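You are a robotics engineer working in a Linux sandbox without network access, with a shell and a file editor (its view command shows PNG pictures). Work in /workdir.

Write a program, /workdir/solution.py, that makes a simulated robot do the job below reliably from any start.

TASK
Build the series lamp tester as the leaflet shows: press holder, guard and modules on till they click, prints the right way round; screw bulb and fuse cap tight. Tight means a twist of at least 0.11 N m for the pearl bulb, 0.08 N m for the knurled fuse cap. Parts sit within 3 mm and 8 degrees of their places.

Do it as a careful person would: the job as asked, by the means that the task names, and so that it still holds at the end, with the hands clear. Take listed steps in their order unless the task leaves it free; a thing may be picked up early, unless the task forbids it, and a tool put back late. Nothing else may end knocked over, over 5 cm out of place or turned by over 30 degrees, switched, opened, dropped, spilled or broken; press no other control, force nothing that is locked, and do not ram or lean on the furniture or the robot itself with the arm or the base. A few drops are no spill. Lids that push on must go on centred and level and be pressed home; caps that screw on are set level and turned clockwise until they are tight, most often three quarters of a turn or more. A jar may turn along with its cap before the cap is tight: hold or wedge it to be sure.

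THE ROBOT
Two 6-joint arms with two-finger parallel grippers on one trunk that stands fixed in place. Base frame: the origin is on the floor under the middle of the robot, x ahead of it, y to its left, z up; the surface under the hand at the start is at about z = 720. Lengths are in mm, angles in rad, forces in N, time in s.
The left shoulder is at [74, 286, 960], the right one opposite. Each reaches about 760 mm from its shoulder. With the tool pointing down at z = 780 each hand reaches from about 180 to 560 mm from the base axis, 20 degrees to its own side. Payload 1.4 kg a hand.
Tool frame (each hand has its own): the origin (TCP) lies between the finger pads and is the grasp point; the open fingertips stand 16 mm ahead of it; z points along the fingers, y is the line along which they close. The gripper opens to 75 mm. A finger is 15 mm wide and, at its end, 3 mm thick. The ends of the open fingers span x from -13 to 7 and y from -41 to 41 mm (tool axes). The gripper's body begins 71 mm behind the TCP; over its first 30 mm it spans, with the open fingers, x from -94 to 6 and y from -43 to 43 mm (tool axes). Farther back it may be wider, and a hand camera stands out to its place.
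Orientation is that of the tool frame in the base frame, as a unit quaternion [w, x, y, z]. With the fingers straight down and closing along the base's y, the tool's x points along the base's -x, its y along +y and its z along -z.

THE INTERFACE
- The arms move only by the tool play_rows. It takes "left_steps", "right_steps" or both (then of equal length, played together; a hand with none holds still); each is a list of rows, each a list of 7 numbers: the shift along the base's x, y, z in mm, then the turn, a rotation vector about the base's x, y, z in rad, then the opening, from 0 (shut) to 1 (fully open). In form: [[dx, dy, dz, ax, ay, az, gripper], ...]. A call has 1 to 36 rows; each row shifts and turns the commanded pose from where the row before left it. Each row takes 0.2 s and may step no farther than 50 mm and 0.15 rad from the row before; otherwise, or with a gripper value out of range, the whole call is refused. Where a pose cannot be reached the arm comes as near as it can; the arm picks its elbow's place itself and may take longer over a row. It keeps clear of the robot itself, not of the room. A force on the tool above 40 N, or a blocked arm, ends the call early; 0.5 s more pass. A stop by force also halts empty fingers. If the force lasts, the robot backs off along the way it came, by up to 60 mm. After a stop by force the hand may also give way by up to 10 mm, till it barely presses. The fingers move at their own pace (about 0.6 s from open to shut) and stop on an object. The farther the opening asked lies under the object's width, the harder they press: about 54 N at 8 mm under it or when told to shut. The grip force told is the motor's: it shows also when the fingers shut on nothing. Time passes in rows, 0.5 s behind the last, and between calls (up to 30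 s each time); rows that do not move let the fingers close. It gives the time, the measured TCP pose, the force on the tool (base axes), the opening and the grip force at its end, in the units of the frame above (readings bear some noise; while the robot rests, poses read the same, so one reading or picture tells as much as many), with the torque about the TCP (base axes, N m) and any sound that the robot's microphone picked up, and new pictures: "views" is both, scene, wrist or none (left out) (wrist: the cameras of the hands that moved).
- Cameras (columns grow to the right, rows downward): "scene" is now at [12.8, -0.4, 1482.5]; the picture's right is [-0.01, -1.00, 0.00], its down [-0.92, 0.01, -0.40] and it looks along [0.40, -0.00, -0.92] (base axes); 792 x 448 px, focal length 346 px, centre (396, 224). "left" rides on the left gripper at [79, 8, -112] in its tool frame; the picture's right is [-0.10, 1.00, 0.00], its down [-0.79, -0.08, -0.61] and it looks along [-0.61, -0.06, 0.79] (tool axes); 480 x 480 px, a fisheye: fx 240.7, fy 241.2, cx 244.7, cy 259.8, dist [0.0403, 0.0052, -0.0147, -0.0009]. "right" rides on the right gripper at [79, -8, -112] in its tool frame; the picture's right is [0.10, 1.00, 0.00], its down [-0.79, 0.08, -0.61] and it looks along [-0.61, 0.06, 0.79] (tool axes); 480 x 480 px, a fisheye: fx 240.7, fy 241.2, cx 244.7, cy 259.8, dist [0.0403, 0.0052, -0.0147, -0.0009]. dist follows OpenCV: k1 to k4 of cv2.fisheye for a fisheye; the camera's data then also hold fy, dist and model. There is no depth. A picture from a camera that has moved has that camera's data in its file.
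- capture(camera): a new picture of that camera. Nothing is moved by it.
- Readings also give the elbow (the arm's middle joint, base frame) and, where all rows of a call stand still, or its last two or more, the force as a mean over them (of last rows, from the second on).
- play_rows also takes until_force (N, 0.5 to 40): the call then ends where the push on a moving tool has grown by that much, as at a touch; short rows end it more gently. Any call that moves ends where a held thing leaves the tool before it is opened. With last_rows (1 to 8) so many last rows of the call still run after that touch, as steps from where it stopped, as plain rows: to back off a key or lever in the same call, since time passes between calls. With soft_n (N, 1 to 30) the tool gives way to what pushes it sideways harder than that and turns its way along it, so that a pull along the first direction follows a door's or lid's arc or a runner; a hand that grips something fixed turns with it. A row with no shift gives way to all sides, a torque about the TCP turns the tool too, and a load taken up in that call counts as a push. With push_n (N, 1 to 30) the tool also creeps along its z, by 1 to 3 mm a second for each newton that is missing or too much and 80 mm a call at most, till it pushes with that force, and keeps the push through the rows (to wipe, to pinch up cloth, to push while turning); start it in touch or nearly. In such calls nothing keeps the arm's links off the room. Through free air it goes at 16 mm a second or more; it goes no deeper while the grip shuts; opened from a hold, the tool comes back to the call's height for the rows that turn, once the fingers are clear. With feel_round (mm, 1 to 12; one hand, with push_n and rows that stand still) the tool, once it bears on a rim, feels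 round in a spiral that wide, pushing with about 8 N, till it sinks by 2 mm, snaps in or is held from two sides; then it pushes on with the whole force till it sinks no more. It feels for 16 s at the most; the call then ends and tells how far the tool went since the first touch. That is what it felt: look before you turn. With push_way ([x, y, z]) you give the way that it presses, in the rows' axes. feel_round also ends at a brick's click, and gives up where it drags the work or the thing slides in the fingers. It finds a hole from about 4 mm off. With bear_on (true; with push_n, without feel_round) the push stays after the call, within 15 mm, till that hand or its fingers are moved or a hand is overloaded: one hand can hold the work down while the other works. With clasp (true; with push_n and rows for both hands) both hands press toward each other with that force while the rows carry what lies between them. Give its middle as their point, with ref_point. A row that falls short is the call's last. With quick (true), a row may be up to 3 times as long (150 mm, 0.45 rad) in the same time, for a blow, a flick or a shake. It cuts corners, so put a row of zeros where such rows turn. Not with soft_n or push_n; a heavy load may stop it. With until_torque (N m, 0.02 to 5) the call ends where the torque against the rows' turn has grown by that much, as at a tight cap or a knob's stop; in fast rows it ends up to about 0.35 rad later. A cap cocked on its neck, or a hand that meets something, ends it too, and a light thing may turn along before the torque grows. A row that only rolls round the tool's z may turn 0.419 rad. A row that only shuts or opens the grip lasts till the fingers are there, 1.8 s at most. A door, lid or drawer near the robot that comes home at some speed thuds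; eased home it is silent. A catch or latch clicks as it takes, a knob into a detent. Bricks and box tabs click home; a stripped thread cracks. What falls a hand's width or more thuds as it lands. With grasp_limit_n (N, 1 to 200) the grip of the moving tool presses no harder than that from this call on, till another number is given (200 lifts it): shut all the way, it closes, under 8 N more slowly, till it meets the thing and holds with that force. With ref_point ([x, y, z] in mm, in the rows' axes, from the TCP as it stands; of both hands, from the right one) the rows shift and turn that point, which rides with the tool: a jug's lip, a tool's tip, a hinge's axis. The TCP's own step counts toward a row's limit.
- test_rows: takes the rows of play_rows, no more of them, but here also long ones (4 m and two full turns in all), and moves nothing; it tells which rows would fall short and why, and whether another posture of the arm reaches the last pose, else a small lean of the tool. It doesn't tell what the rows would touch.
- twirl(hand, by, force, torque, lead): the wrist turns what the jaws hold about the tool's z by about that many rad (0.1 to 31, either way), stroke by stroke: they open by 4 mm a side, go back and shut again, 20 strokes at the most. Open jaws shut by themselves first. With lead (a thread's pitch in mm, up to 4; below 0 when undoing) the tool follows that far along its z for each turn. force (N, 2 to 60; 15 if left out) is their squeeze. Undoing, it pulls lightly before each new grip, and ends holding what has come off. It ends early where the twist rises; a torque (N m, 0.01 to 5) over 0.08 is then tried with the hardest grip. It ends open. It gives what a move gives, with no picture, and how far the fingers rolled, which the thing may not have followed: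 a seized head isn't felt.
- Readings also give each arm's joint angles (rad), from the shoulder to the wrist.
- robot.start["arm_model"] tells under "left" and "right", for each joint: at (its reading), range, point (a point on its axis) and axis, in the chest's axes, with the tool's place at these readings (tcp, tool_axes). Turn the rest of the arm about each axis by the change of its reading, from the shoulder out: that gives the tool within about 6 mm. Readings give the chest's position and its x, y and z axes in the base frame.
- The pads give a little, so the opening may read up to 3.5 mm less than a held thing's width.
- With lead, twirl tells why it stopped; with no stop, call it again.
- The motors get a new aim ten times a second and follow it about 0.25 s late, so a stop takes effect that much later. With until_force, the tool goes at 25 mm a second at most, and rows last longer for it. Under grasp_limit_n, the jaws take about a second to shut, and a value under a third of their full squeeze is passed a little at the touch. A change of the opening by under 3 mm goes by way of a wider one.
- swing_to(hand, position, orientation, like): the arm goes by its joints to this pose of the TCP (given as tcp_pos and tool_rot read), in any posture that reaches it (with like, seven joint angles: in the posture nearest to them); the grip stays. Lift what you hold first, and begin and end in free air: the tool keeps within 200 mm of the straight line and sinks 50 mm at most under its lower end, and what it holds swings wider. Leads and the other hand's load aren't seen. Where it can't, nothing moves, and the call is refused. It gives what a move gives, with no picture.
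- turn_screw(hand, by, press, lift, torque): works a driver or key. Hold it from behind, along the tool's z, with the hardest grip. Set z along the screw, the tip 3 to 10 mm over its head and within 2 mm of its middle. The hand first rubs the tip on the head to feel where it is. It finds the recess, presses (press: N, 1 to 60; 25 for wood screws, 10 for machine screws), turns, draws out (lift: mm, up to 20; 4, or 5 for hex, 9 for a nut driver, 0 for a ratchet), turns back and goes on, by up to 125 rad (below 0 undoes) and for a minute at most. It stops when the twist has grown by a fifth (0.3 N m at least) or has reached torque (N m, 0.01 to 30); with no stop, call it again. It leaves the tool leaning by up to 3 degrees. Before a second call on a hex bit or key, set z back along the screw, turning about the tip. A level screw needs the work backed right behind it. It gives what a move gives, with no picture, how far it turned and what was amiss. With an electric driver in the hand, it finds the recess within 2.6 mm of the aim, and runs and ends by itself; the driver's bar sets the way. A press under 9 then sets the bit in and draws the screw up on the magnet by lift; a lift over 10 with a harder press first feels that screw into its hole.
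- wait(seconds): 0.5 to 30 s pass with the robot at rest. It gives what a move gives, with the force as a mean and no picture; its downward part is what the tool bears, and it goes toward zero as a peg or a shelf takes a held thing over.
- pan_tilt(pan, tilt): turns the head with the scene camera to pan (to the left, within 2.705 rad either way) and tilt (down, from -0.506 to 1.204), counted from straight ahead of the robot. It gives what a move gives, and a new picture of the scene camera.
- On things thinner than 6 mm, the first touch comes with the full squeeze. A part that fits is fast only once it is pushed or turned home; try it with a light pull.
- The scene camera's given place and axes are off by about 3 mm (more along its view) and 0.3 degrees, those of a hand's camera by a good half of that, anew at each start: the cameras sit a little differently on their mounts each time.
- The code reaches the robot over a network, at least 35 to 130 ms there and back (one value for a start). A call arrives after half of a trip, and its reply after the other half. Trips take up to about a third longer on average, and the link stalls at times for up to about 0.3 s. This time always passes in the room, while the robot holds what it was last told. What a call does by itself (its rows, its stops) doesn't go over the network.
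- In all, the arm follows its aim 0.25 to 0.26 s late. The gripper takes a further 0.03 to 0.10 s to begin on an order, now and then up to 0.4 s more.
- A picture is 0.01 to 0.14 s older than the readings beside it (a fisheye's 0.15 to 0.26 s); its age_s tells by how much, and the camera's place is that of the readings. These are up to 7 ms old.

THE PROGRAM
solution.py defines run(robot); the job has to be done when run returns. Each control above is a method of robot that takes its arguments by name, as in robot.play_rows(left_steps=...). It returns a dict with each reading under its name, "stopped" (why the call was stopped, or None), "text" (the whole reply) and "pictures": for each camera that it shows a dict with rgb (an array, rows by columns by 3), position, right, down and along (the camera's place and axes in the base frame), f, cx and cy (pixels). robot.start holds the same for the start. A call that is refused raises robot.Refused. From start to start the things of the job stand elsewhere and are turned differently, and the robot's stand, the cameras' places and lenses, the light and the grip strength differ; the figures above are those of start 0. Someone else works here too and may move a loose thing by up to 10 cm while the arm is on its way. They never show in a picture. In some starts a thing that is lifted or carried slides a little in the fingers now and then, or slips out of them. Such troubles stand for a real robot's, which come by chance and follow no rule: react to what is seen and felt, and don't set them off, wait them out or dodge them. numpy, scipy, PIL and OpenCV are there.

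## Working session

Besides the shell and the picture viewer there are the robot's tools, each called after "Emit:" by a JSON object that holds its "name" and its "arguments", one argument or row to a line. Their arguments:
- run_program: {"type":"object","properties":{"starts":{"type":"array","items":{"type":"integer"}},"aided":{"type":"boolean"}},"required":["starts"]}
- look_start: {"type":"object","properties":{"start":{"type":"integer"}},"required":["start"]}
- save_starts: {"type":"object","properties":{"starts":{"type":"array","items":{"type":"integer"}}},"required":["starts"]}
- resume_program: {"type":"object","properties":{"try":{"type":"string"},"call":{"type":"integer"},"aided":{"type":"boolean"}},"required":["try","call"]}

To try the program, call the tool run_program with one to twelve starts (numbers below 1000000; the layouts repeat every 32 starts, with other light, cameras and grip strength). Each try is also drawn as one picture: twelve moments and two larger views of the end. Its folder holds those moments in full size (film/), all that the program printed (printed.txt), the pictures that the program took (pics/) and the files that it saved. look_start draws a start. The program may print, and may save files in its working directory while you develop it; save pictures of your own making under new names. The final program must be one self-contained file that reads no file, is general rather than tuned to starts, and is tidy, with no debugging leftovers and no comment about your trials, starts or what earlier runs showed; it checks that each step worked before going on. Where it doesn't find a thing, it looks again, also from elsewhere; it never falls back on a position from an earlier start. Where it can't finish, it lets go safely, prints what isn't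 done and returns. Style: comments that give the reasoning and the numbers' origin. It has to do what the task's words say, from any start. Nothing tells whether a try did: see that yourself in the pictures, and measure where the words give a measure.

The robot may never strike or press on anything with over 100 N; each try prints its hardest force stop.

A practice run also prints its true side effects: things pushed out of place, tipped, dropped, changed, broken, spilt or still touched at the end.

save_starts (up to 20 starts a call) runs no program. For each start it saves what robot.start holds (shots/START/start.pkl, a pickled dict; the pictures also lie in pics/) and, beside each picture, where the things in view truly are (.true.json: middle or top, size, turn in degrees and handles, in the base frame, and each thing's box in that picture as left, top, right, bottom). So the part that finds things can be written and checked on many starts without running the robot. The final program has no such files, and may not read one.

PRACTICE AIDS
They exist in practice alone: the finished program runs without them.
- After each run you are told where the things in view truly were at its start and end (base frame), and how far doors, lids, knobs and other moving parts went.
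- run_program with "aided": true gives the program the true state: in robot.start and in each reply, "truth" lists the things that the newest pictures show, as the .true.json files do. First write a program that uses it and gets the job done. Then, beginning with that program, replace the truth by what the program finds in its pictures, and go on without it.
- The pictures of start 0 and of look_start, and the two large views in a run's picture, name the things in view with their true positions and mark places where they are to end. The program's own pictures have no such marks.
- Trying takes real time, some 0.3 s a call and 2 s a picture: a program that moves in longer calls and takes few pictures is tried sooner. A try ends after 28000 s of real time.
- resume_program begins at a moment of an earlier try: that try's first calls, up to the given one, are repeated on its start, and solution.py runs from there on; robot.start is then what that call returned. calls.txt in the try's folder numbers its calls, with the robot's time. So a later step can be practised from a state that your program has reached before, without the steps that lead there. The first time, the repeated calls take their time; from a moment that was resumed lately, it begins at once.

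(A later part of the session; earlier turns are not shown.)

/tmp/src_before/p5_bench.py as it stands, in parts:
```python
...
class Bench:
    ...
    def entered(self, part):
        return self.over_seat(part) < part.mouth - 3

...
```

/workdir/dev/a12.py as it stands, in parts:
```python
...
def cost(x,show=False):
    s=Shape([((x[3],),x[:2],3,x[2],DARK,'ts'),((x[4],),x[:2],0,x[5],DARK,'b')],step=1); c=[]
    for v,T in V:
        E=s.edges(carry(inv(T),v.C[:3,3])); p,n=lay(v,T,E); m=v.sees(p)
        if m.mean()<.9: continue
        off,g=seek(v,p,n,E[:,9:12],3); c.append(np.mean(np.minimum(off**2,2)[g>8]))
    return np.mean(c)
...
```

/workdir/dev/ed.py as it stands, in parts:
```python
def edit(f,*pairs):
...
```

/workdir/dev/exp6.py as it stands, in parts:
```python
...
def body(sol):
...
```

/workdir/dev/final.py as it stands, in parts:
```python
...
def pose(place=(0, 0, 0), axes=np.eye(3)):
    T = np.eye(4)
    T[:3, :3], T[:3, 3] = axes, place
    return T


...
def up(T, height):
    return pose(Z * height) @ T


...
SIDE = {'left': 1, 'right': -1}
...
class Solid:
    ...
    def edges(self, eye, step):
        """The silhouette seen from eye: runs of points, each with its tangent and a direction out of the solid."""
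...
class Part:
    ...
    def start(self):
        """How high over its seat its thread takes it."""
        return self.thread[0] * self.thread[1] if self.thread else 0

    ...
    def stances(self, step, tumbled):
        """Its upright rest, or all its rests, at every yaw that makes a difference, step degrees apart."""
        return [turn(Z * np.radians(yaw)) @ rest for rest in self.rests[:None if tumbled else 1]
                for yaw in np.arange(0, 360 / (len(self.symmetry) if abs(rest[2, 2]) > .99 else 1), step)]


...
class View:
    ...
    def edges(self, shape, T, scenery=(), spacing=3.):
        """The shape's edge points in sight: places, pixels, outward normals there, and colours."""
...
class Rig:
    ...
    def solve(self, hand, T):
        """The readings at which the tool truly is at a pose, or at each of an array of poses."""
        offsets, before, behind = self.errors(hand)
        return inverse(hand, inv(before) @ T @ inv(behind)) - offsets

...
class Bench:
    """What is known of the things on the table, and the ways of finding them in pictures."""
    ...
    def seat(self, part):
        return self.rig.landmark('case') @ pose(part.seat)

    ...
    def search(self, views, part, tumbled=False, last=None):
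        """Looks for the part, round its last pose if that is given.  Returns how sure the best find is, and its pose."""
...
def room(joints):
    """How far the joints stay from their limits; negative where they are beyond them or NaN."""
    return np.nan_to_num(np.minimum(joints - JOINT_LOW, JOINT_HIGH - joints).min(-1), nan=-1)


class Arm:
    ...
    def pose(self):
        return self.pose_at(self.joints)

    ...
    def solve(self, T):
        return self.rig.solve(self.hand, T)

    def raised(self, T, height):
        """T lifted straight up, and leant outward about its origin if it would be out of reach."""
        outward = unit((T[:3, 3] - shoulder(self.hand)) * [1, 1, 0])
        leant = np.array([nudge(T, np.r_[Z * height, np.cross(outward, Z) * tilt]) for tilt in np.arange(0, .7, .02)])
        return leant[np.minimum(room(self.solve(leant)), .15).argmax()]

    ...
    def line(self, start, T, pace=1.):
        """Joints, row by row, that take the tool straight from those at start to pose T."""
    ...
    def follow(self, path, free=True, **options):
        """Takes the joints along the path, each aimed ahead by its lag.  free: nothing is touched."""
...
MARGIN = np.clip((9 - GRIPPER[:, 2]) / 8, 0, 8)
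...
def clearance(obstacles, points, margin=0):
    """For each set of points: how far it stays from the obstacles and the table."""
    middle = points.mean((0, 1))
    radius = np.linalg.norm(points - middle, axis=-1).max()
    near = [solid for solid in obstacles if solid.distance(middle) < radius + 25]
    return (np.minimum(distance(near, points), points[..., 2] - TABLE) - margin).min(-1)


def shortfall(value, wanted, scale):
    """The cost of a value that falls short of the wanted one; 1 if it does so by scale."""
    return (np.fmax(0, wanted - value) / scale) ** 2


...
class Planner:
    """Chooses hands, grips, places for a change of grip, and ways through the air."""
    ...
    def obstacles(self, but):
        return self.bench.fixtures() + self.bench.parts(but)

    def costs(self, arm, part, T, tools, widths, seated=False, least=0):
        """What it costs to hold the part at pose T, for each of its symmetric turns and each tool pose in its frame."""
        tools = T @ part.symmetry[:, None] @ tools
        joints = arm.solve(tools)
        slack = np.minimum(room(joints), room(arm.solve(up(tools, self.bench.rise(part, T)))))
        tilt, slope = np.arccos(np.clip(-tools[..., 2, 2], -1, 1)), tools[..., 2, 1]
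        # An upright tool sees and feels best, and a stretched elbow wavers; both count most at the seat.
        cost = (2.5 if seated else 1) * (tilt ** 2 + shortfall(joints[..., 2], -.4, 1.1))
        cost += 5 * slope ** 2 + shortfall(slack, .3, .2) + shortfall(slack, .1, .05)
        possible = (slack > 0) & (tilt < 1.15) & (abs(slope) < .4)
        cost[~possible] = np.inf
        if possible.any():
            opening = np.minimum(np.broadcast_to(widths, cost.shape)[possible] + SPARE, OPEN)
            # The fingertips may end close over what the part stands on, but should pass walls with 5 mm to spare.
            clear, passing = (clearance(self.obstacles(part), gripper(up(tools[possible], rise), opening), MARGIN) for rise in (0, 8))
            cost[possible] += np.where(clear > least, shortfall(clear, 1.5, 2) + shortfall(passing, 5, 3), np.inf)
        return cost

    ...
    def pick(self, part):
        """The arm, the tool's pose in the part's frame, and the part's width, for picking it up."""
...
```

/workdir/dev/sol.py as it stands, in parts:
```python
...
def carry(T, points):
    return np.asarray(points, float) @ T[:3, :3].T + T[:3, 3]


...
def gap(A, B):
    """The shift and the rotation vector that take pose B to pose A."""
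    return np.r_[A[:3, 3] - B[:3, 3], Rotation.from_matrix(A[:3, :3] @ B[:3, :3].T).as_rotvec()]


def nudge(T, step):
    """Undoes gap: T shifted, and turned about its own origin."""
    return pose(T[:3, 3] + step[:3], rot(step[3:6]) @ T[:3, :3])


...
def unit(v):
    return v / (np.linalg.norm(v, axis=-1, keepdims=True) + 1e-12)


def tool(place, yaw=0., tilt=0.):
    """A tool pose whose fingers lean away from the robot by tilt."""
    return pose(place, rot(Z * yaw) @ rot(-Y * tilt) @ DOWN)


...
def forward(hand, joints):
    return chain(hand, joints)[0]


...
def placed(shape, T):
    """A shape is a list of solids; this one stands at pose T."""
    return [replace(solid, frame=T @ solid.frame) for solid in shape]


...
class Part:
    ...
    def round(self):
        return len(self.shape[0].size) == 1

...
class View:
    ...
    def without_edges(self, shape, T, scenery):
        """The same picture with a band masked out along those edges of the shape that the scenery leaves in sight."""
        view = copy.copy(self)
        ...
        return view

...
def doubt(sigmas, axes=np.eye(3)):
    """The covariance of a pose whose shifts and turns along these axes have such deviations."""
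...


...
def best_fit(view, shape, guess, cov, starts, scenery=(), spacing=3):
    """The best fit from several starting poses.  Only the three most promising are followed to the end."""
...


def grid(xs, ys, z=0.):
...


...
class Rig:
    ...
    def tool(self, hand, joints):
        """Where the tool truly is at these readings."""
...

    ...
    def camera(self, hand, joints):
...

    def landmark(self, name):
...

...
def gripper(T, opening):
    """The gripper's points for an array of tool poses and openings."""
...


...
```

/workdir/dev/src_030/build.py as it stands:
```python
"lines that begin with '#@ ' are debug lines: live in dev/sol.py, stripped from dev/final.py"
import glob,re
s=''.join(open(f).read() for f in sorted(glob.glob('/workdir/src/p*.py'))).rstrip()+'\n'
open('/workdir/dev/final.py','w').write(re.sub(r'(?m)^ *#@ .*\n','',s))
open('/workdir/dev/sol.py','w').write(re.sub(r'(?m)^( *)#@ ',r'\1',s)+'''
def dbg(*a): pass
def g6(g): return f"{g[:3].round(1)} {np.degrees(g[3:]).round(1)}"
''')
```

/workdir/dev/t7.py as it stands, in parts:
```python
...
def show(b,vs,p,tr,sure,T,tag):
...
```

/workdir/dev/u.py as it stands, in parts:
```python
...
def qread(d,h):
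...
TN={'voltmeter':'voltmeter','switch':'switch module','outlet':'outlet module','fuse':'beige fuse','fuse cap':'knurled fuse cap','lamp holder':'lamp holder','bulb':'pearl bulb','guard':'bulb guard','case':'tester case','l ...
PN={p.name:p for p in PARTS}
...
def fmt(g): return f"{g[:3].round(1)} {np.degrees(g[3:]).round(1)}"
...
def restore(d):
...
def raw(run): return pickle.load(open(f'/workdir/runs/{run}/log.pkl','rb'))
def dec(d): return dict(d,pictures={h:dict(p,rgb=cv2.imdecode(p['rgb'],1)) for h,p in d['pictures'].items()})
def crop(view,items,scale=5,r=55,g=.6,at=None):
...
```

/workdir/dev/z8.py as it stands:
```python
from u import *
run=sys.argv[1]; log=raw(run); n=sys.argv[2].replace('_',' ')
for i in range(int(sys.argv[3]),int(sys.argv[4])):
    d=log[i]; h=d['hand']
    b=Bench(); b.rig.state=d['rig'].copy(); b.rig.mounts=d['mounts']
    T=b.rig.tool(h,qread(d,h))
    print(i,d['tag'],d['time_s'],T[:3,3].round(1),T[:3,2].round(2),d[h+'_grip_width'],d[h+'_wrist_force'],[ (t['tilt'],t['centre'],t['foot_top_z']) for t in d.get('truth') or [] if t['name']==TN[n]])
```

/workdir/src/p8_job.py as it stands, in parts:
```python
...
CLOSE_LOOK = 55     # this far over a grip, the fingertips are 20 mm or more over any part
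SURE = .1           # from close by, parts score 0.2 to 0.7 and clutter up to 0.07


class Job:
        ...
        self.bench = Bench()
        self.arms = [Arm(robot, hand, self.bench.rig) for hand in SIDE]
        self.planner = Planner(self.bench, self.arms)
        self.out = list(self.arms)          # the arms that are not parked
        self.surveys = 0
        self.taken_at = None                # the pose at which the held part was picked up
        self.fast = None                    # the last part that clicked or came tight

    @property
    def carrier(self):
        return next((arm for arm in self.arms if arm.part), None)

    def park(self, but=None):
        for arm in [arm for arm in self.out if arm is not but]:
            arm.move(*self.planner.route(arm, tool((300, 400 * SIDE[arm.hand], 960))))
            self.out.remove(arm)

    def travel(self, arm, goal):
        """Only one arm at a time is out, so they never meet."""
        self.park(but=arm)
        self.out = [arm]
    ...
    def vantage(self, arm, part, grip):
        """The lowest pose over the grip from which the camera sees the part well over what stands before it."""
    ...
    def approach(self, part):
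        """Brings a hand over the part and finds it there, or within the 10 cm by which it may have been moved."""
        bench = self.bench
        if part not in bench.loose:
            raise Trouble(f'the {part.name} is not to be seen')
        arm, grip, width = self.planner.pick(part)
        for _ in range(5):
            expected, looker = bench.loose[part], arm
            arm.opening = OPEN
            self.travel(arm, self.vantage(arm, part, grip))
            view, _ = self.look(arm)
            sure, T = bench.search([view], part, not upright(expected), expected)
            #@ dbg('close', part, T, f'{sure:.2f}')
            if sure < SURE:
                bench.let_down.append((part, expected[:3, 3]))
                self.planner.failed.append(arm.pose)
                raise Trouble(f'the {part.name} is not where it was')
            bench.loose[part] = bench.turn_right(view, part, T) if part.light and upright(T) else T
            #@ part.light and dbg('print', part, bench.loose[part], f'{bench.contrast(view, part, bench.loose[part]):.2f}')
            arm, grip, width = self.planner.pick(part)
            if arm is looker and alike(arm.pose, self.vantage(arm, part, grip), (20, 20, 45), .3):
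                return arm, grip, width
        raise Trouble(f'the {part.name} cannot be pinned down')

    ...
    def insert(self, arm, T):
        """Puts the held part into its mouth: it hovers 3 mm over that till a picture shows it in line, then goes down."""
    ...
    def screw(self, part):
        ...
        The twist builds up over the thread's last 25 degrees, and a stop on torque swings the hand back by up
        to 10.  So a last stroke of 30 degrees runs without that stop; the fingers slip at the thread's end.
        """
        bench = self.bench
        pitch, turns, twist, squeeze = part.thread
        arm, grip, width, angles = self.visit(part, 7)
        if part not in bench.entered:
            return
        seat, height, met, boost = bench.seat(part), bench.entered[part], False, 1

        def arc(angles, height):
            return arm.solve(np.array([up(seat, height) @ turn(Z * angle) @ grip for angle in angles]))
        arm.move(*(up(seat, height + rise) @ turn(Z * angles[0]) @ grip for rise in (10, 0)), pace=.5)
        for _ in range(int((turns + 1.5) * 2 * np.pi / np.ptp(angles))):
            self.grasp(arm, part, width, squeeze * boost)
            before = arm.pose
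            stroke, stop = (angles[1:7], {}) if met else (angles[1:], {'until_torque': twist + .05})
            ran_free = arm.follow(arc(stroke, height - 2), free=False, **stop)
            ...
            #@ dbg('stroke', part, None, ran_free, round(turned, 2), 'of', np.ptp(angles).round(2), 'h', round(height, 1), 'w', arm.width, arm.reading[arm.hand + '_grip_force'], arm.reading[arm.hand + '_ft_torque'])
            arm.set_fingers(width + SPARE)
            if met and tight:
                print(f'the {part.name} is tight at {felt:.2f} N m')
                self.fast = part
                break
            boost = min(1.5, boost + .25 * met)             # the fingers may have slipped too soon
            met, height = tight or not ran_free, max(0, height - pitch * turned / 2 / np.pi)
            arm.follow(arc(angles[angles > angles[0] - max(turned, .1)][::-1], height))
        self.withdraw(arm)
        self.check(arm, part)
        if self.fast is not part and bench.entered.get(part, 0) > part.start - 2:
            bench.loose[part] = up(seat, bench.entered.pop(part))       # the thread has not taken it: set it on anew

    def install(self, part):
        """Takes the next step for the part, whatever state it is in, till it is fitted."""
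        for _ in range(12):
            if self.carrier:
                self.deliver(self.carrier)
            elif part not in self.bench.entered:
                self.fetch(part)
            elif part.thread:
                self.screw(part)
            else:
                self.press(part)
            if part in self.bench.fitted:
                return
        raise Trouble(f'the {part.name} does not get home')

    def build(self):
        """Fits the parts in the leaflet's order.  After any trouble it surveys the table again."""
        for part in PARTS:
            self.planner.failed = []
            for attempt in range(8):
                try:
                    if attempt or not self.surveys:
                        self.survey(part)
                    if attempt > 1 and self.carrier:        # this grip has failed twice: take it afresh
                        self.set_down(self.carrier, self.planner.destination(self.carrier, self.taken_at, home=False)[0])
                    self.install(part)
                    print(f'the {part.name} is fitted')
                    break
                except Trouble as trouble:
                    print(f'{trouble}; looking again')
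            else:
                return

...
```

```bash
cd /workdir; sed -n 150,165p runs/031_start307/dbg.txt | cut -c1-170; cd dev; export OPENBLAS_NUM_THREADS=1; cat > z10.py <<'E'
from u import *
log=raw('031_start302')
print(log[0].keys())
for i in (24,25,45,46,47,65,66,67,85,86):
    d=log[i]; h=d['hand']; print(i,d['tag'],h,d['time_s'],d[h+'_tcp_pos'],qread(d,h).round(2),forward(h,qread(d,h))[:3,2].round(2),forward(h,qread(d,h))[:3,0].round(2),d['left_tcp_pos'],d.get('stopped'),d.get('note'))
d=dec(log[44]); b,v=restore(dec([x for x in log[:45] if x['hand'] in x['pictures']][-1]))
print(log[45]['loose']['voltmeter'].round(2))
log=raw('031_start307')[:400]
pickle.dump(log,open('/workdir/runs/031_start307/log.pkl','wb'))
E
timeout 100 python3 z10.py | cut -c1-400; timeout 60 python3 z8.py 031_start307 bulb 278 292 | cut -c1-200; sed -n 1,90p wrap.py
```

```text
   [254 go_in] None ['heard: snap']
254 t611 went  [0.1 0.7 0.6] [ 0.1 -0.2 -0.1] 
258 t617 check lamp holder 0.81/131 merit 0.60 [-0.1 -0.1  0.2] [-0.  -0.1 -0. ] | true [0. 0. 0.] yaw 97 tilt 0
the lamp holder is fitted
260 t621 close bulb 0.11 | err [ 2.8 11.9  8.4] yaw 85 tilt 0/79
262 t625 close bulb 0.08 | err [-7.9  7.4 10.3] yaw 85 tilt 0/79
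the bulb is not where it was; looking again
280 t660 survey guard 0.50 | err [ 1.5 -1.   0.7] yaw -6 tilt 1/0
280 t660 survey bulb 0.35 | err [ -6.1 -35.9  23.4] yaw 170 tilt 80/79
282 t681 close bulb 0.48 | err [-10.8 -34.2  22.3] yaw 164 tilt 80/79
286 t687 at bulb 0.95/87 moved [-0.2  0.9  0. ] [-0.1 -0.1  0.2] arm off [ 1.3 -1.9 -0.9] [-0.2 -0.1 -0.5] | err [-11.  -33.2  22.3] yaw 164 tilt 80/79
288 t692 width  left 43.3 tilt 44 
289 t693 to  True [477. 120. 786.] [0. 0. 1.] 
291 t699 in hand  0.90/51 [ 0.9 -1.   0. ] [ 0.1  0.1 -0. ] 
291 t699 offset bulb [ 1.9  0.7 46.6] [ 0.   0.6 -0.4] | true [ 6. -1. 40.] yaw -128 tilt 14
296 t708 in hand  0.90/48 [ 0.  -0.   0.1] [ 0.  0. -0.] 
dict_keys(['stopped', 'time_s', 'left_tcp_pos', 'left_tool_rot', 'left_wrist_force', 'left_ft_torque', 'left_grip_width', 'left_grip_force', 'left_joint angles', 'left_elbow', 'right_tcp_pos', 'right_tool_rot', 'right_wrist_force', 'right_ft_torque', 'right_grip_width', 'right_grip_force', 'right_joint angles', 'right_elbow', 'chest position', 'chest axes', 'truth', 'tag', 'hand', 'fn', 'kw', 'not
24 approach right 66.2 [326.8, -73.2, 819.0] [ 0.75  0.57  0.18 -0.77  0.02  0.48] [ 0.    0.04 -1.  ] [-0.33 -0.94 -0.03] [298.9, 401.6, 961.4] None None
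25 approach right 67.0 [326.8, -73.1, 819.0] [ 0.75  0.57  0.18 -0.77  0.02  0.48] [ 0.    0.04 -1.  ] [-0.33 -0.94 -0.03] [298.9, 401.6, 961.4] None None
45 approach right 142.2 [284.3, -49.8, 841.8] [ 0.92  0.01  1.   -1.58  0.1   1.55] [ 0.24  0.49 -0.84] [ 0.82 -0.57 -0.09] [301.6, 404.4, 961.6] None None
46 survey right 148.7 [294.4, -399.0, 954.2] [-0.34  0.08  0.27 -0.36  0.    0.37] [ 0.01 -0.   -1.  ] [-1.   -0.04 -0.01] [301.7, 404.4, 961.6] None None
47 survey left 151.0 [373.4, 364.6, 929.9] [ 0.22  0.34  0.05 -0.41  0.01  0.16] [ 0.02  0.01 -1.  ] [-0.93 -0.37 -0.02] [373.4, 364.6, 929.9] None None
65 approach right 218.7 [283.2, -44.9, 843.9] [ 0.93  0.02  0.99 -1.58  0.1   1.56] [ 0.24  0.49 -0.84] [ 0.83 -0.56 -0.09] [298.2, 405.6, 963.8] None None
66 survey right 225.3 [296.2, -399.5, 954.6] [-0.34  0.08  0.27 -0.37  0.01  0.38] [ 0.02 -0.   -1.  ] [-1.   -0.04 -0.02] [298.3, 405.6, 963.9] None None
67 survey left 227.5 [386.2, 410.3, 929.7] [ 0.33  0.44 -0.09 -0.37  0.01  0.06] [ 0.02  0.02 -1.  ] [-0.93 -0.37 -0.02] [386.2, 410.3, 929.7] None None
85 approach right 295.6 [284.9, -44.7, 841.3] [ 0.92  0.03  0.99 -1.58  0.12  1.58] [ 0.23  0.5  -0.84] [ 0.83 -0.54 -0.1 ] [303.2, 405.9, 966.3] None None
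86 survey right 302.0 [294.8, -399.8, 953.3] [-0.34  0.08  0.27 -0.37 -0.01  0.37] [ 0.01 -0.01 -1.  ] [-1.   -0.03 -0.01] [303.2, 405.9, 966.4] None None
[[ -0.94  -0.34  -0.   282.74]
 [  0.34  -0.94  -0.    -4.19]
 [ -0.    -0.     1.   720.99]
 [  0.     0.     0.     1.  ]]
278 survey 655.5 [349.6 -74.6 932.1] [-0. -0. -1.] 36.1 [3.8, 1.9, 0.9] [(79, [373.0, 203.0, 738.0], [709.0, 768.0])]
279 survey 656.3 [349.4 -74.7 932. ] [-0. -0. -1.] 36.1 [1.9, 1.2, -0.1] [(79, [373.0, 203.0, 738.0], [709.0, 768.0])]
280 survey 659.9 [ 300.7 -401.7  959.6] [-0.01 -0.01 -1.  ] 36.1 [-1.8, 1.2, -1.4] [(79, [373.0, 203.0, 738.0], [709.0, 768.0])]
281 approach 680.0 [371.2 224.  803.3] [-0.07 -0.69 -0.72] 74.8 [-1.0, 0.9, 0.3] [(79, [373.0, 203.0, 738.0], [709.0, 768.0])]
282 approach 680.7 [371.2 224.  803.3] [-0.07 -0.69 -0.72] 74.8 [-0.9, 0.4, -0.1] [(79, [373.0, 203.0, 738.0], [709.0, 768.0])]
283 fetch 683.6 [376.7 224.1 806.4] [-0.13 -0.68 -0.72] 57.9 [-2.1, 0.1, 0.3] [(79, [373.0, 203.0, 738.0], [709.0, 768.0])]
284 fetch 685.4 [374.1 223.8 748.1] [-0.13 -0.68 -0.72] 57.9 [0.4, -0.1, 1.9] [(79, [373.0, 203.0, 738.0], [709.0, 768.0])]
285 fetch 686.1 [374.1 223.8 748.1] [-0.14 -0.68 -0.72] 57.9 [-0.8, 0.4, 0.2] [(79, [373.0, 203.0, 738.0], [709.0, 768.0])]
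286 fetch 686.9 [374.  223.8 748. ] [-0.14 -0.68 -0.72] 57.9 [-0.4, 0.4, 0.7] [(79, [373.0, 203.0, 738.0], [709.0, 768.0])]
287 fetch 689.9 [374.2 225.  749.1] [-0.13 -0.68 -0.72] 57.9 [-1.0, 0.1, 0.2] [(79, [373.0, 203.0, 738.0], [709.0, 768.0])]
288 fetch 691.9 [374.5 225.  749.2] [-0.13 -0.68 -0.72] 43.3 [-0.2, -0.3, -0.9] [(79, [375.0, 202.0, 739.0], [708.0, 769.0])]
289 fetch 693.3 [375.8 225.7 780.6] [-0.13 -0.68 -0.72] 43.3 [0.6, -0.2, -2.1] [(79, [376.0, 202.0, 770.0], [739.0, 800.0])]
290 insert 698.4 [474.1 113.4 889.7] [ 0.41  0.41 -0.81] 43.3 [0.0, -0.4, 0.5] [(14, [483.0, 117.0, 869.0], [827.0, 911.0])]
291 insert 699.1 [474.  113.4 889.7] [ 0.41  0.41 -0.81] 43.3 [0.7, -0.3, 1.4] [(14, [483.0, 117.0, 869.0], [826.0, 911.0])]
"dev wrapper: logs calls (with truth) while the program itself never sees the truth"
import pickle,time,cv2,sys,os
class Proxy:
    def __init__(s,robot):
        s._r=robot; s.Refused=robot.Refused; s.log=[]; s.truth={}; s.tag=''; s.t0=time.time(); s.extra=lambda:{}
        s.start=s._note('start',{},robot.start)
    def _note(s,fn,kw,r):
        for t in r.get('truth') or []: s.truth[t['name']]=t
        d={k:v for k,v in r.items() if k not in('pictures','arm_model','text')}
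        hand=next((h for h in('left','right') if h+'_steps' in kw),None)
        notes=[l for l in r.get('text','').split('\n') if not l.startswith(('time_s','left','right','chest','head','stops so far'))]
        d.update(tag=s.tag,hand=hand,fn=fn,kw=kw,notes=notes,wall=time.time()-s.t0,cpu=time.process_time(),**s.extra())
        d['pictures']={c:dict(p,rgb=cv2.imencode('.png',p['rgb'])[1]) for c,p in (r.get('pictures') or {}).items() if fn!='start'}
        s.log.append(d); s.last=d
        if fn!='start' and (r.get('stopped') or notes): print(f'   [{len(s.log)-1} {s.tag}]',r.get('stopped'),notes)
        return {k:v for k,v in r.items() if k!='truth'}
    def play_rows(s,**kw): return s._note('play_rows',kw,s._r.play_rows(**kw))
    def save(s): pickle.dump(s.log,open('log.pkl','wb'))
TN={'voltmeter':'voltmeter','switch':'switch module','outlet':'outlet module','fuse':'beige fuse','fuse cap':'knurled fuse cap','lamp holder':'lamp holder','bulb':'pearl bulb','guard':'bulb guard'}
def trial(sol,robot,only=None,body=None,cheat=False,drops=0,tries=5):
    "runs the job with logging; prints the estimates against the truth (in the case's frame)"
    import numpy as np, functools, traceback
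    np.set_printoptions(linewidth=200,suppress=True,precision=2); cv2.setNumThreads(1)
    out=sys.stdout; sys.stdout=open('dbg.txt','w',buffering=1)
    start=int(os.getcwd().split('start')[-1])
    if isinstance(only,dict): only=only.get(start)
    if isinstance(drops,dict): drops=drops.get(start,0)
    if isinstance(only,str): only=[p.name for i,p in enumerate(sol.PARTS) if str(i) in only]
    r=Proxy(robot); job=sol.Job(r); b=job.bench
    r.extra=lambda:dict(rig=b.rig.state.copy(),held={a.hand:(a.part.name,a.held) for a in job.arms if a.part},fitted=[p.name for p in b.fitted],loose={p.name:T for p,T in b.loose.items()},shade=b.table_shade,mounts=b.rig.mounts,found=list(b.found),entered={p.name:h for p,h in b.entered.items()})
    def dbg(what,part,T,*a):
        s=''
        t=part and r.truth.get(TN[part.name]); c=r.truth.get('tester case')
        if t and c:
            R=sol.rot(sol.Z*np.radians(c['yaw']+90)); p=R.T@(np.array([*t['centre'][:2],t['foot_top_z'][0]])-[*c['centre'][:2],770])
            s=f"| true {(p-part.seat).round(0)} yaw {(t['yaw']-c['yaw']+180)%360-180:.0f} tilt {t['tilt']}"
            if T is not None and what in('survey','close','print','at'):
                E=sol.inv(b.rig.landmark('case'))@T; s=f"| err {(E[:3,3]-p).round(1)} yaw {(np.degrees(sol.yaw_of(E))-t['yaw']+c['yaw']+180)%360-180:.0f} tilt {np.degrees(np.arccos(min(1,E[2,2]))):.0f}/{t['tilt']}"
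        print(f"{len(r.log)-1} t{r.last['time_s']:.0f} {what}",part.name if part else '',*a,s,flush=True)
    sol.dbg=dbg
    if cheat:
        real=b.search
        def search(views,part,tumbled=False,*a):
            t=r.truth.get(TN[part.name]); c=r.truth.get('tester case')
            if len(views)==1 or not t: return real(views,part,tumbled,*a)
            C=sol.pose([*c['centre'][:2],770],sol.rot(sol.Z*np.radians(c['yaw']+90)))
            T=b.rig.landmark('case')@sol.inv(C)@sol.pose([*t['centre'][:2],t['foot_top_z'][0]],sol.rot(sol.Z*np.radians(t['yaw']+90)))
            if t['tilt']<2: return .9,T
            return real(views,part,True,T) if tumbled or part.name not in dropped[-1:] else (0,None)
        b.search=search
    dropped=[]
    if drops:
        import random; rnd=random.Random(start); play=sol.Arm.play
        left={p.name:(drops if isinstance(drops,int) else drops.count(str(i))) for i,p in enumerate(sol.PARTS)}
        def dropping(arm,path,*a,**k):
            if arm.part and left[arm.part.name] and len(path)>5 and rnd.random()<.8:
                name=arm.part.name; left[name]-=1; dropped.append(name); play(arm,path[:rnd.randint(2,len(path))],still=0)
                dbg('DROP',arm.part,None,(arm.pose@arm.held)[:3,3].round()); arm.part=None
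                arm.opening=arm.gripped+20; play(arm,[],still=3); arm.opening=0; play(arm,[],still=2)
                raise sol.Trouble(f'the {name} was dropped on purpose')
            return play(arm,path,*a,**k)
        sol.Arm.play=dropping
    for name in 'survey approach fetch set_down insert go_in press_home let_go check press screw'.split():
        def wrap(f,name=name):
            def g(*a,**k):
                old=r.tag; r.tag=name
                try: return f(*a,**k)
                finally: r.tag=old
            return g
        setattr(job,name,wrap(getattr(job,name)))
    try:
        if body: body(job,r)
        elif only:
            job.survey(sol.PARTS[0])
            for p in sol.PARTS:
                if p.name in only:
                    job.planner.failed=[]
                    for k in range(tries):
                        try:
                            if k: job.survey(p)
                            if k>2 and job.carrier: job.set_down(job.carrier, job.planner.destination(job.carrier, job.taken_at, home=False)[0])
                            job.install(p); print('FITTED',p.name); break
                        except sol.Trouble as e: print('TROUBLE',e)
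                    else:
                        print('GIVEN UP',p.name)
                        if job.carrier or p in sol.PARTS[3:]: break
                        b.entered={}
        else: job.build()
        job.finish()
    except Exception: traceback.print_exc(file=sys.stdout)
```

```bash
cd /workdir/dev; export OPENBLAS_NUM_THREADS=1; cat > z11.py <<'E'
from u import *
for p in sorted(glob.glob('/workdir/runs/02[4567]_*')+glob.glob('/workdir/runs/031_*')):
    try: log=raw(p.split('/')[-1])
    except Exception: continue
    best=(999,)
    for d in log:
        h=d['hand']
        if not h: continue
        P=gripper(forward(h,qread(d,h)),40); k=P[:,0].argmin()
        if abs(P[k,1])<230 and P[k,0]<best[0]: best=(*P[k].round(),d['tag'])
    if best[0]<200: print(p[-12:],*best)
E
(timeout 50 python3 z11.py > z11.txt &) ; cat > z12.py <<'E'
from u import *
run=sys.argv[1]; log=raw(run)
for a in sys.argv[2:]:
    i=int(a); d=dec(dict(log[i],rig=log[i+1]['rig'])); b,view=restore(d); h=d['hand']; n,held=d['held'][h]; P=PN[n]; A=b.rig.tool(h,qread(d,h)); guess=A@held
    shape=P.shape; c=carry(guess,Z*51.6); sight=unit(guess[:3,3]-view.camera[:3,3])
    view = view.without_edges(b.shape('case'), b.rig.landmark('case'), placed(shape,guess))
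    rolls=np.array([np.r_[np.cross(ax, guess[:3,3]-c),ax] for ax in (X,Y)])
    cov=doubt([2,2,2,.012,.012,.015])+rolls.T@rolls*.15**2; cov[:3,:3]-=np.outer(sight,sight)*(4-.09)
    t=time.time(); f=best_fit(view,shape,guess,cov,[nudge(guess,s[:2]@rolls) for s in grid((-.2,0,.2),(-.2,0,.2)).reshape(-1,3)],(),2)
    tr=[t for t in d['truth'] if t['name']==TN[n]][0]
    print(i,round(f.score,2),f.count,fmt(gap(f.pose,guess)),tr['tilt'],round(time.time()-t,1))
    if a==sys.argv[2]: cv2.imwrite('z1.png',np.hstack([crop(view,[(shape,T)],scale=3,r=70,at=carry(guess,Z*35))[::-1,::-1] for T in (guess,f.pose)]))
E
timeout 50 python3 z12.py 031_start307 291 296 307 322; sleep 5; cat z11.txt; cd ..; awk 'length>120 && !/#@ /{print FILENAME":"FNR": "$0}' src/p*.py
```

```text
291 0.86 35 [ 1.  -1.2 -0. ] [-0.1  0.  -0. ] 14 0.1
296 0.94 31 [0.1 0.1 0. ] [ 0.1 -0.1 -0. ] 14 0.1
307 0.93 27 [ 0.  -9.3 -0.1] [-10.3   0.   -0. ] 14 0.1
322 0.88 40 [-15.2   1.2  -0.1] [ 1.2 17.2  0. ] 15 0.1
024_start224 137.0 114.0 864.0 let_go
024_start230 181.0 143.0 852.0 fetch
024_start233 171.0 -50.0 1070.0 
024_start234 161.0 66.0 1125.0 
025_start257 174.0 -14.0 1091.0 
025_start258 197.0 137.0 1123.0 
025_start259 159.0 72.0 1146.0 
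025_start262 163.0 55.0 1110.0 
025_start263 170.0 27.0 1094.0 
026_start273 199.0 -169.0 1113.0 
026_start277 191.0 147.0 1118.0 
026_start279 170.0 26.0 1090.0 
026_start280 135.0 -170.0 964.0 approach
026_start281 172.0 11.0 1090.0 
027_start265 170.0 -61.0 1091.0 
027_start284 168.0 38.0 1090.0 
031_start288 181.0 -208.0 900.0 let_go
031_start297 168.0 -70.0 1071.0 
031_start299 119.0 -68.0 901.0 approach
031_start302 104.0 -101.0 1010.0 approach
031_start307 155.0 82.0 1128.0 
031_start309 164.0 -55.0 1131.0 
src/p1_shapes.py:53:         beyond += [np.hypot(x, y) - self.size[0] / 2] if len(self.size) == 1 else [abs(x) - self.size[0] / 2, abs(y) - self.size[1] / 2]
src/p1_shapes.py:98:             run = np.stack(np.broadcast_arrays(points + self.bevel * across, tangents, across), 1) @ self.frame[:3, :3].T
src/p2_kit.py:22:     press: tuple = ()       # where fingertips may press it on: the height, and by how much they open less than its width
src/p2_kit.py:82:          cocks=(.25, .5, .75), light=((-6.8, 3, 32.2), (-6.8, -3, 32.2), (6, 0, 33.6), (7.5, 0, 33.7)), press=(30.7, 6)),
src/p3_see.py:63:         """For the pixels under the mask: how much (0 to 1) they differ from the plain surface that most of them show."""
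src/p3_see.py:83:         return np.array([cv2.GaussianBlur(spread(100 * edge * np.cos(np.arctan2(dy, dx) - k * np.pi / 8) ** 4, 3), (0, 0), .7)
src/p3_see.py:89:         return cv2.morphologyEx((self.strokes.max(0) > 50).astype(np.uint8), cv2.MORPH_CLOSE, np.ones((19, 19), np.uint8))
src/p3_see.py:185:     patch = np.histogram2d(*(view.project(points) - centre).reshape(-1, 2).T[::-1], np.arange(-24.5, 25), weights=facing.ravel())[0]
src/p3_see.py:189:     likeness = cv2.resize(cv2.matchTemplate(yellow, patch, cv2.TM_CCORR) / np.sum(patch ** 2), None, fx=10, fy=10, interpolation=cv2.INTER_CUBIC)
src/p3_see.py:193:     best = np.unravel_index(np.where(np.sum(shifts @ weight * shifts, -1) < 4 ** 2, likeness, -1).argmax(), likeness.shape)
src/p3_see.py:205:         weights = np.clip(strength / 10, 0, 1) * (strength > 2) / (1 + ((offsets - J @ step) / scale) ** 2) ** 2 / .7 ** 2
src/p3_see.py:237:     """The camera's true pose on the tool, from where the open fingers' edges show.  It is some 1.5 mm off the given one."""
src/p5_bench.py:27:         return [solid for name in self.found if name != but for solid in placed(self.shape(name), self.rig.landmark(name))]
src/p5_bench.py:60:         rough = best_fit(view, shape, guess, cov, [pose(shift) @ guess for shift in grid(*shifts).reshape(-1, 3)], scenery, 7)
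src/p5_bench.py:66:         """Learns from the landmark if the view shows it where it is expected.  Returns its pose in that view, or None."""
src/p5_bench.py:79:             return sum(view.sees(p) * (4. * sample(mask, p, cv2.INTER_NEAREST) - 3) for view, mask, p in zip(views, masks, pixels))
src/p5_bench.py:96:             self.table_shade[hand] = np.median(np.vstack([sample(view.shades, p)[view.sees(p)] for view, p in pixels]), 0)
src/p5_bench.py:142:                 surface[view.silhouette(carry(shape[0].frame, outline(tuple(np.subtract(shape[0].size, 12)), 10)[0]))] = number
src/p5_bench.py:150:         return surface > 0, odd, {name: mask * possible for name, mask in view.colours(self.table_shade[view.hand]).items()}
src/p5_bench.py:193:         views = [view for view in views if view.sees(view.project(place)) and not hidden(scenery, place, view.camera[:3, 3])]
src/p5_bench.py:221:         """Looks for the part, round its last pose if that is given.  Returns how sure the best find is, and its pose."""
src/p5_bench.py:231:         stances, seat, fixtures = part.stances(15, tumbled), self.seat(part), placed(self.shape('case'), self.rig.landmark('case'))
src/p5_bench.py:243:             guesses += self.guesses(views, part, [up(seat, share * part.mouth) @ turn(tilt) for share in (1, .5) for tilt in tilts], 12)
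src/p5_bench.py:277:         poses = [fit(view, part.shape, T @ turn(Z * yaw), doubt([2, 2, 2, .01, .01, .05]), (3, 2, 2)).pose for yaw in (0, np.pi)]
src/p6_arm.py:38:         return inverse(self.hand, pose(self.reading[self.hand + '_tcp_pos'], Rotation.from_quat([x, y, z, w]).as_matrix()))
src/p6_arm.py:90:             self.clicked |= any(line.startswith('heard') and 'snap' in line for line in self.reading['text'].split('\n'))
src/p6_arm.py:108:         count = int(max(np.linalg.norm(step[:3]) / 30, np.linalg.norm(step[3:]) / .1, abs(end - start).max() / .12) / pace) + 1
src/p7_plan.py:54:         for quarter, pitch, back in itertools.product(range(max(1, 4 // len(part.symmetry))), np.arange(-30, 30) * np.pi / 30, (0, 5)):
src/p7_plan.py:58:             grip = turn(Z * quarter * np.pi / 2) @ tool((-back * np.sign(pitch), 0, height), 0, pitch) @ pose(-PAD_MIDDLE)
src/p7_plan.py:89:             clear, passing = (clearance(self.obstacles(part), gripper(up(tools[possible], rise), opening), MARGIN) for rise in (0, 8))
src/p7_plan.py:102:         spots = {tuple(min(places, key=lambda place: np.hypot(place[0] - 340, place[1] - y))) for y in (-300, -120, 0, 120, 300)}
src/p7_plan.py:153:         """The arm, grip, width and falling angles of the best stroke on a seated part, of so many 15 degree steps at most."""
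src/p7_plan.py:157:             worst = np.max([np.roll(costs, k, 1) for k in range(steps + 1)], 0) + 10 / (steps + 1)  # short ones need more regrips
src/p8_job.py:76:             if not hidden(self.planner.obstacles(part), carry(T, part.middle), (above @ mount(arm.hand))[:3, 3] - 20 * Z):
src/p8_job.py:194:         """Puts the held part into its mouth: it hovers 3 mm over that till a picture shows it in line, then goes down."""
src/p8_job.py:304:         self.travel(arm, arm.raised(self.bench.seat(part) @ turn(Z * angles[0]) @ grip, CLOSE_LOOK + self.bench.entered[part]))
src/p8_job.py:313:         goal = up(self.bench.seat(part) @ turn(Z * angles[0]) @ grip, self.bench.entered[part] + part.press[0] - part.holds[0][0])
src/p8_job.py:386:                         self.set_down(self.carrier, self.planner.destination(self.carrier, self.taken_at, home=False)[0])
```

View /workdir/dev/z1.png

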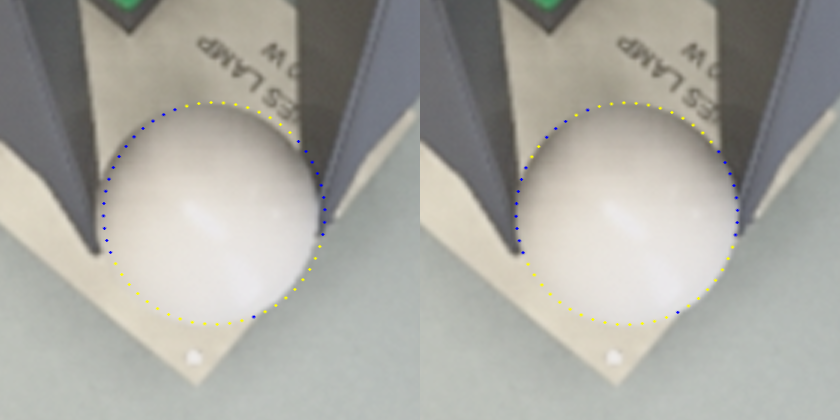

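```bash
cd /workdir; export OPENBLAS_NUM_THREADS=1; python3 - <<'E'
import sys; sys.path.insert(0,'/workdir/dev')
from ed import edit
edit('p7_plan.py',("""            clear, passing = (clearance(self.obstacles(part), gripper(up(tools[possible], rise), opening), MARGIN) for rise in (0, 8))
            cost[possible] += np.where(clear > least, shortfall(clear, 1.5, 2) + shortfall(passing, 5, 3), np.inf)
""","""            clear, passing = (clearance(self.obstacles(part), points + Z * rise, MARGIN) for rise in (0, 8))
            cost[possible] += np.where(clear > least, shortfall(clear, 1.5, 2) + shortfall(passing, 5, 3), np.inf)
            # The robot keeps its wrists off its trunk, and so won't bring them nearer than about x = 110.
            cost[possible] += shortfall(np.where(abs(points[..., 1]) < 170, points[..., 0], np.inf).min(-1), 145, 15)
"""),("""            # The fingertips may end close""","""            points = gripper(tools[possible], opening)
            # The fingertips may end close"""))
edit('p8_job.py',("""clutter up to 0.07
""","""clutter up to 0.07
PATIENCE = 2100     # seconds after which no new step is begun; the job takes some 850
"""),
("""    def park(self, but=None):""","""    @property
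    def overdue(self):
        return any(arm.reading['time_s'] - arm.robot.start['time_s'] > PATIENCE for arm in self.arms)

    def park(self, but=None):"""),
("""            self.travel(arm, self.vantage(arm, part, grip))
""","""            above = self.vantage(arm, part, grip)
            try:
                self.travel(arm, above)
            except Trouble:
                self.planner.failed.append(above)
                raise
"""),
("""        seat, height, met, boost = bench.seat(part), bench.entered[part], False, 1
""","""        seat, height, boost = bench.seat(part), bench.entered[part], 1
        met = ever_met = False              # whether the last stroke, or any, has met the thread's end
"""),
("""            arm.follow(arc(angles[angles >""","""            ever_met |= met
            arm.follow(arc(angles[angles >"""),
("""        if self.fast is not part and bench.entered.get(part, 0) > part.start - 2:
""","""        if self.fast is not part and part in bench.entered and (bench.entered[part] > part.start - 2 or not ever_met):
"""),
("""            if part in self.bench.fitted:
                return
        raise""","""            if part in self.bench.fitted:
                return
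            if self.overdue:
                break
        raise"""),
("""                    print(f'{trouble}; looking again')
""","""                    if self.overdue:
                        return print(f'{trouble}, and time is up')
                    print(f'{trouble}; looking again')
"""),
("seconds after which no new step is begun; the job takes some 850","seconds after which nothing is tried a second time; the job takes some 850"),
("""        for _ in range(12):
            if self.carrier:""","""        for step in range(12):
            if self.carrier:"""),
("""            if self.overdue:
                break
        raise""","""            if self.overdue and step >= 2:          # three steps do where all goes well
                break
        raise"""),
)
E
python3 src/build.py; cp dev/final.py dev/final_pre.py; cat > dev/wrapl.py <<'E'
import glob,io,tokenize,re
def wrap(line):
    if len(line)<=120 or '#@ ' in line or '"""' in line or '  # ' in line: return [line]
    stack=[]; cands=[]; q=None
    for i,c in enumerate(line):
        if q: q=None if c==q else q; continue
        if c in '\'"': q=c
        elif c in '([{': stack.append(i)
        elif c in ')]}': stack and stack.pop()
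        elif c==' ' and stack and i<=120 and stack[-1]+1+len(line)-i-1<=120:
            rest=line[i+1:]
            kind=0 if rest.startswith(('for ','if ')) else 1 if line[i-1]==',' else 1.5 if rest.startswith('and ') else None
            if kind is not None: cands.append((len(stack),kind,-i,stack[-1]+1))
    if not cands: return [line]
    _,_,i,ind=min(cands); return [line[:-i],' '*ind+line[-i+1:]]
for p in sorted(glob.glob('/workdir/src/p*.py')):
    t='\n'.join(sum((wrap(l) for l in open(p).read().split('\n')),[])); open(p,'w').write(t)
E
python3 - <<'E'
import sys; sys.path.insert(0,'/workdir/dev')
from ed import edit
edit('p1_shapes.py',("beyond += [np.hypot(x, y) - self.size[0] / 2] if len(self.size) == 1 else [abs(x) - self.size[0] / 2, abs(y) - self.size[1] / 2]","beyond += ([np.hypot(x, y) - self.size[0] / 2] if len(self.size) == 1\n                   else [abs(x) - self.size[0] / 2, abs(y) - self.size[1] / 2])"),
("run = np.stack(np.broadcast_arrays(points + self.bevel * across, tangents, across), 1) @ self.frame[:3, :3].T","run = (np.stack(np.broadcast_arrays(points + self.bevel * across, tangents, across), 1)\n                   @ self.frame[:3, :3].T)"))
edit('p2_kit.py',("where fingertips may press it on: the height, and by how much they open less than its width","where fingertips may press it on: the height, and how much less than its width they open"))
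edit('p3_see.py',("For the pixels under the mask: how much (0 to 1) they differ from the plain surface that most of them show.","How much (0 to 1) the pixels under the mask differ from the plain surface that most of them show."),
("The camera's true pose on the tool, from where the open fingers' edges show.  It is some 1.5 mm off the given one.","The camera's true pose on the tool (some 1.5 mm off the given one), from the open fingers' edges."),
("weights = np.clip(strength / 10, 0, 1) * (strength > 2) / (1 + ((offsets - J @ step) / scale) ** 2) ** 2 / .7 ** 2","weights = (np.clip(strength / 10, 0, 1) * (strength > 2)\n                   / (1 + ((offsets - J @ step) / scale) ** 2) ** 2 / .7 ** 2)"))
edit('p5_bench.py',("Learns from the landmark if the view shows it where it is expected.  Returns its pose in that view, or None.","Learns from the landmark if the view shows it as expected.  Returns its pose in that view, or None."),
("Looks for the part, round its last pose if that is given.  Returns how sure the best find is, and its pose.","Looks for the part, round its last pose if given.  Returns how sure the best find is, and its pose."),
("stances, seat, fixtures = part.stances(15, tumbled), self.seat(part), placed(self.shape('case'), self.rig.landmark('case'))","stances, seat, fixtures = (part.stances(15, tumbled), self.seat(part),\n                                   placed(self.shape('case'), self.rig.landmark('case')))"))
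edit('p7_plan.py',("The arm, grip, width and falling angles of the best stroke on a seated part, of so many 15 degree steps at most.","The arm, grip, width and falling angles of the best stroke on a seated part, up to longest x 15 degrees."),
("            worst = np.max([np.roll(costs, k, 1) for k in range(steps + 1)], 0) + 10 / (steps + 1)  # short ones need more regrips","            # Short strokes need more regrips.\n            worst = np.max([np.roll(costs, k, 1) for k in range(steps + 1)], 0) + 10 / (steps + 1)"))
edit('p8_job.py',("Puts the held part into its mouth: it hovers 3 mm over that till a picture shows it in line, then goes down.","Puts the held part into its mouth.  It hovers 3 mm over that till a picture shows it in line."))
E
python3 dev/wrapl.py; python3 src/build.py; python3 - <<'E'
import ast
def T(p):
    t=ast.parse(open(p).read())
    for n in ast.walk(t):
        if isinstance(n,(ast.FunctionDef,ast.ClassDef,ast.Module)) and ast.get_docstring(n): n.body=n.body[1:]
    return ast.dump(t)
print('same',T('/workdir/dev/final.py')==T('/workdir/dev/final_pre.py'))
E
awk 'length>120' dev/final.py; grep -n -i -E "dbg|#@|open\(|pickle|trial|\bstart [0-9]" dev/final.py; cd dev; cat > z13.py <<'E'
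from u import *
class A(Arm):
    def __init__(s,d,h,rig): s.reading=d; s.hand=h; s.rig=rig; s.part=None; s.opening=75
def mk(run,i):
    d=raw(run)[i]; b=Bench(); b.rig.state=d['rig'].copy(); b.rig.mounts=d['mounts']; b.found=d['found']; b.fitted=[PN[n] for n in d['fitted']]; b.loose={PN[n]:T for n,T in d['loose'].items()}
    return b,Planner(b,[A(d,h,b.rig) for h in SIDE])
b,p=mk('031_start302',46); P=PN['voltmeter']; a,g,w=p.pick(P); T=b.loose[P]@g
print(a.hand,T.round(2),gripper(T,50)[:,0].min(),a.solve(T),room(a.solve(a.raised(T,55))))
b,p=mk('031_start307',396); P=PN['bulb']; b.loose[P]=up(b.seat(P),-2.2); a,g,w=p.pick(P); print(a.hand,(b.loose[P]@g).round(2))
d=dec(raw('031_start307')[396]); b2,v=restore(d); s,T=b2.search([v],P,False,b.loose[P]); print(s,fmt(gap(T,b.seat(P))))
E
timeout 100 python3 z13.py
```

```text
same True
right [[  0.92  -0.34  -0.19 283.33]
 [ -0.34  -0.94   0.07  -4.46]
 [ -0.21  -0.    -0.98 763.09]
 [  0.     0.     0.     1.  ]] 176.92434268239623 [ 0.96  0.63  0.3  -0.9   0.22  1.86] 0.13251311927350895
left [[ -0.26  -0.97  -0.03 479.26]
 [ -0.96   0.26  -0.1  121.62]
 [  0.1    0.    -0.99 842.15]
 [  0.     0.     0.     1.  ]]
0.4232470113685591 [-1.1 -2.3 -0.9] [-0. -0. -0.]
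```

```bash
cd /workdir; cp dev/final.py solution.py; cp dev/final.py dev/final_032.py; python3 -c "import ast;ast.parse(open('solution.py').read())"; python3 -m pyflakes solution.py 2>/dev/null; sed -n '/def screw/,$p' solution.py
```

```text
    def screw(self, part):
        """Turns the part clockwise about the upright, stroke by stroke, till the wrist reads the twist asked for.

        The twist builds up over the thread's last 25 degrees, and a stop on torque swings the hand back by up
        to 10.  So a last stroke of 30 degrees runs without that stop; the fingers slip at the thread's end.
        """
        bench = self.bench
        pitch, turns, twist, squeeze = part.thread
        arm, grip, width, angles = self.visit(part, 7)
        if part not in bench.entered:
            return
        seat, height, boost = bench.seat(part), bench.entered[part], 1
        met = ever_met = False              # whether the last stroke, or any, has met the thread's end

        def arc(angles, height):
            return arm.solve(np.array([up(seat, height) @ turn(Z * angle) @ grip for angle in angles]))
        arm.move(*(up(seat, height + rise) @ turn(Z * angles[0]) @ grip for rise in (10, 0)), pace=.5)
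        for _ in range(int((turns + 1.5) * 2 * np.pi / np.ptp(angles))):
            self.grasp(arm, part, width, squeeze * boost)
            before = arm.pose
            stroke, stop = (angles[1:7], {}) if met else (angles[1:], {'until_torque': twist + .05})
            ran_free = arm.follow(arc(stroke, height - 2), free=False, **stop)
            turned, felt = -yaw_of(arm.pose @ inv(before)), arm.twist
            tight = ran_free and felt > twist + .1          # friction and noise make up to 0.1 of the reading
            arm.set_fingers(width + SPARE)
            if met and tight:
                print(f'the {part.name} is tight at {felt:.2f} N m')
                self.fast = part
                break
            boost = min(1.5, boost + .25 * met)             # the fingers may have slipped too soon
            met, height = tight or not ran_free, max(0, height - pitch * turned / 2 / np.pi)
            ever_met |= met
            arm.follow(arc(angles[angles > angles[0] - max(turned, .1)][::-1], height))
        self.withdraw(arm)
        self.check(arm, part)
        if self.fast is not part and part in bench.entered and (bench.entered[part] > part.start - 2 or not ever_met):
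            bench.loose[part] = up(seat, bench.entered.pop(part))       # the thread has not taken it: set it on anew

    def install(self, part):
        """Takes the next step for the part, whatever state it is in, till it is fitted."""
        for step in range(12):
            if self.carrier:
                self.deliver(self.carrier)
            elif part not in self.bench.entered:
                self.fetch(part)
            elif part.thread:
                self.screw(part)
            else:
                self.press(part)
            if part in self.bench.fitted:
                return
            if self.overdue and step >= 2:          # three steps do where all goes well
                break
        raise Trouble(f'the {part.name} does not get home')

    def build(self):
        """Fits the parts in the leaflet's order.  After any trouble it surveys the table again."""
        for part in PARTS:
            self.planner.failed = []
            for attempt in range(8):
                try:
                    if attempt or not self.surveys:
                        self.survey(part)
                    if attempt > 1 and self.carrier:        # this grip has failed twice: take it afresh
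                        self.set_down(self.carrier,
                                      self.planner.destination(self.carrier, self.taken_at, home=False)[0])
                    self.install(part)
                    print(f'the {part.name} is fitted')
                    break
                except Trouble as trouble:
                    if self.overdue:
                        return print(f'{trouble}, and time is up')
                    print(f'{trouble}; looking again')
            else:
                return

    def finish(self):
        """Puts back what a hand still holds, and takes both hands clear."""
        with suppress(Trouble):
            if self.carrier:
                self.set_down(self.carrier, self.taken_at)
        with suppress(Trouble):
            self.park()
        missing = [part.name for part in PARTS if part not in self.bench.fitted]
        print(f'not done: {", ".join(missing)}' if missing else 'the lamp tester is built')


def run(robot):
    job = Job(robot)
    job.build()
    job.finish()
```

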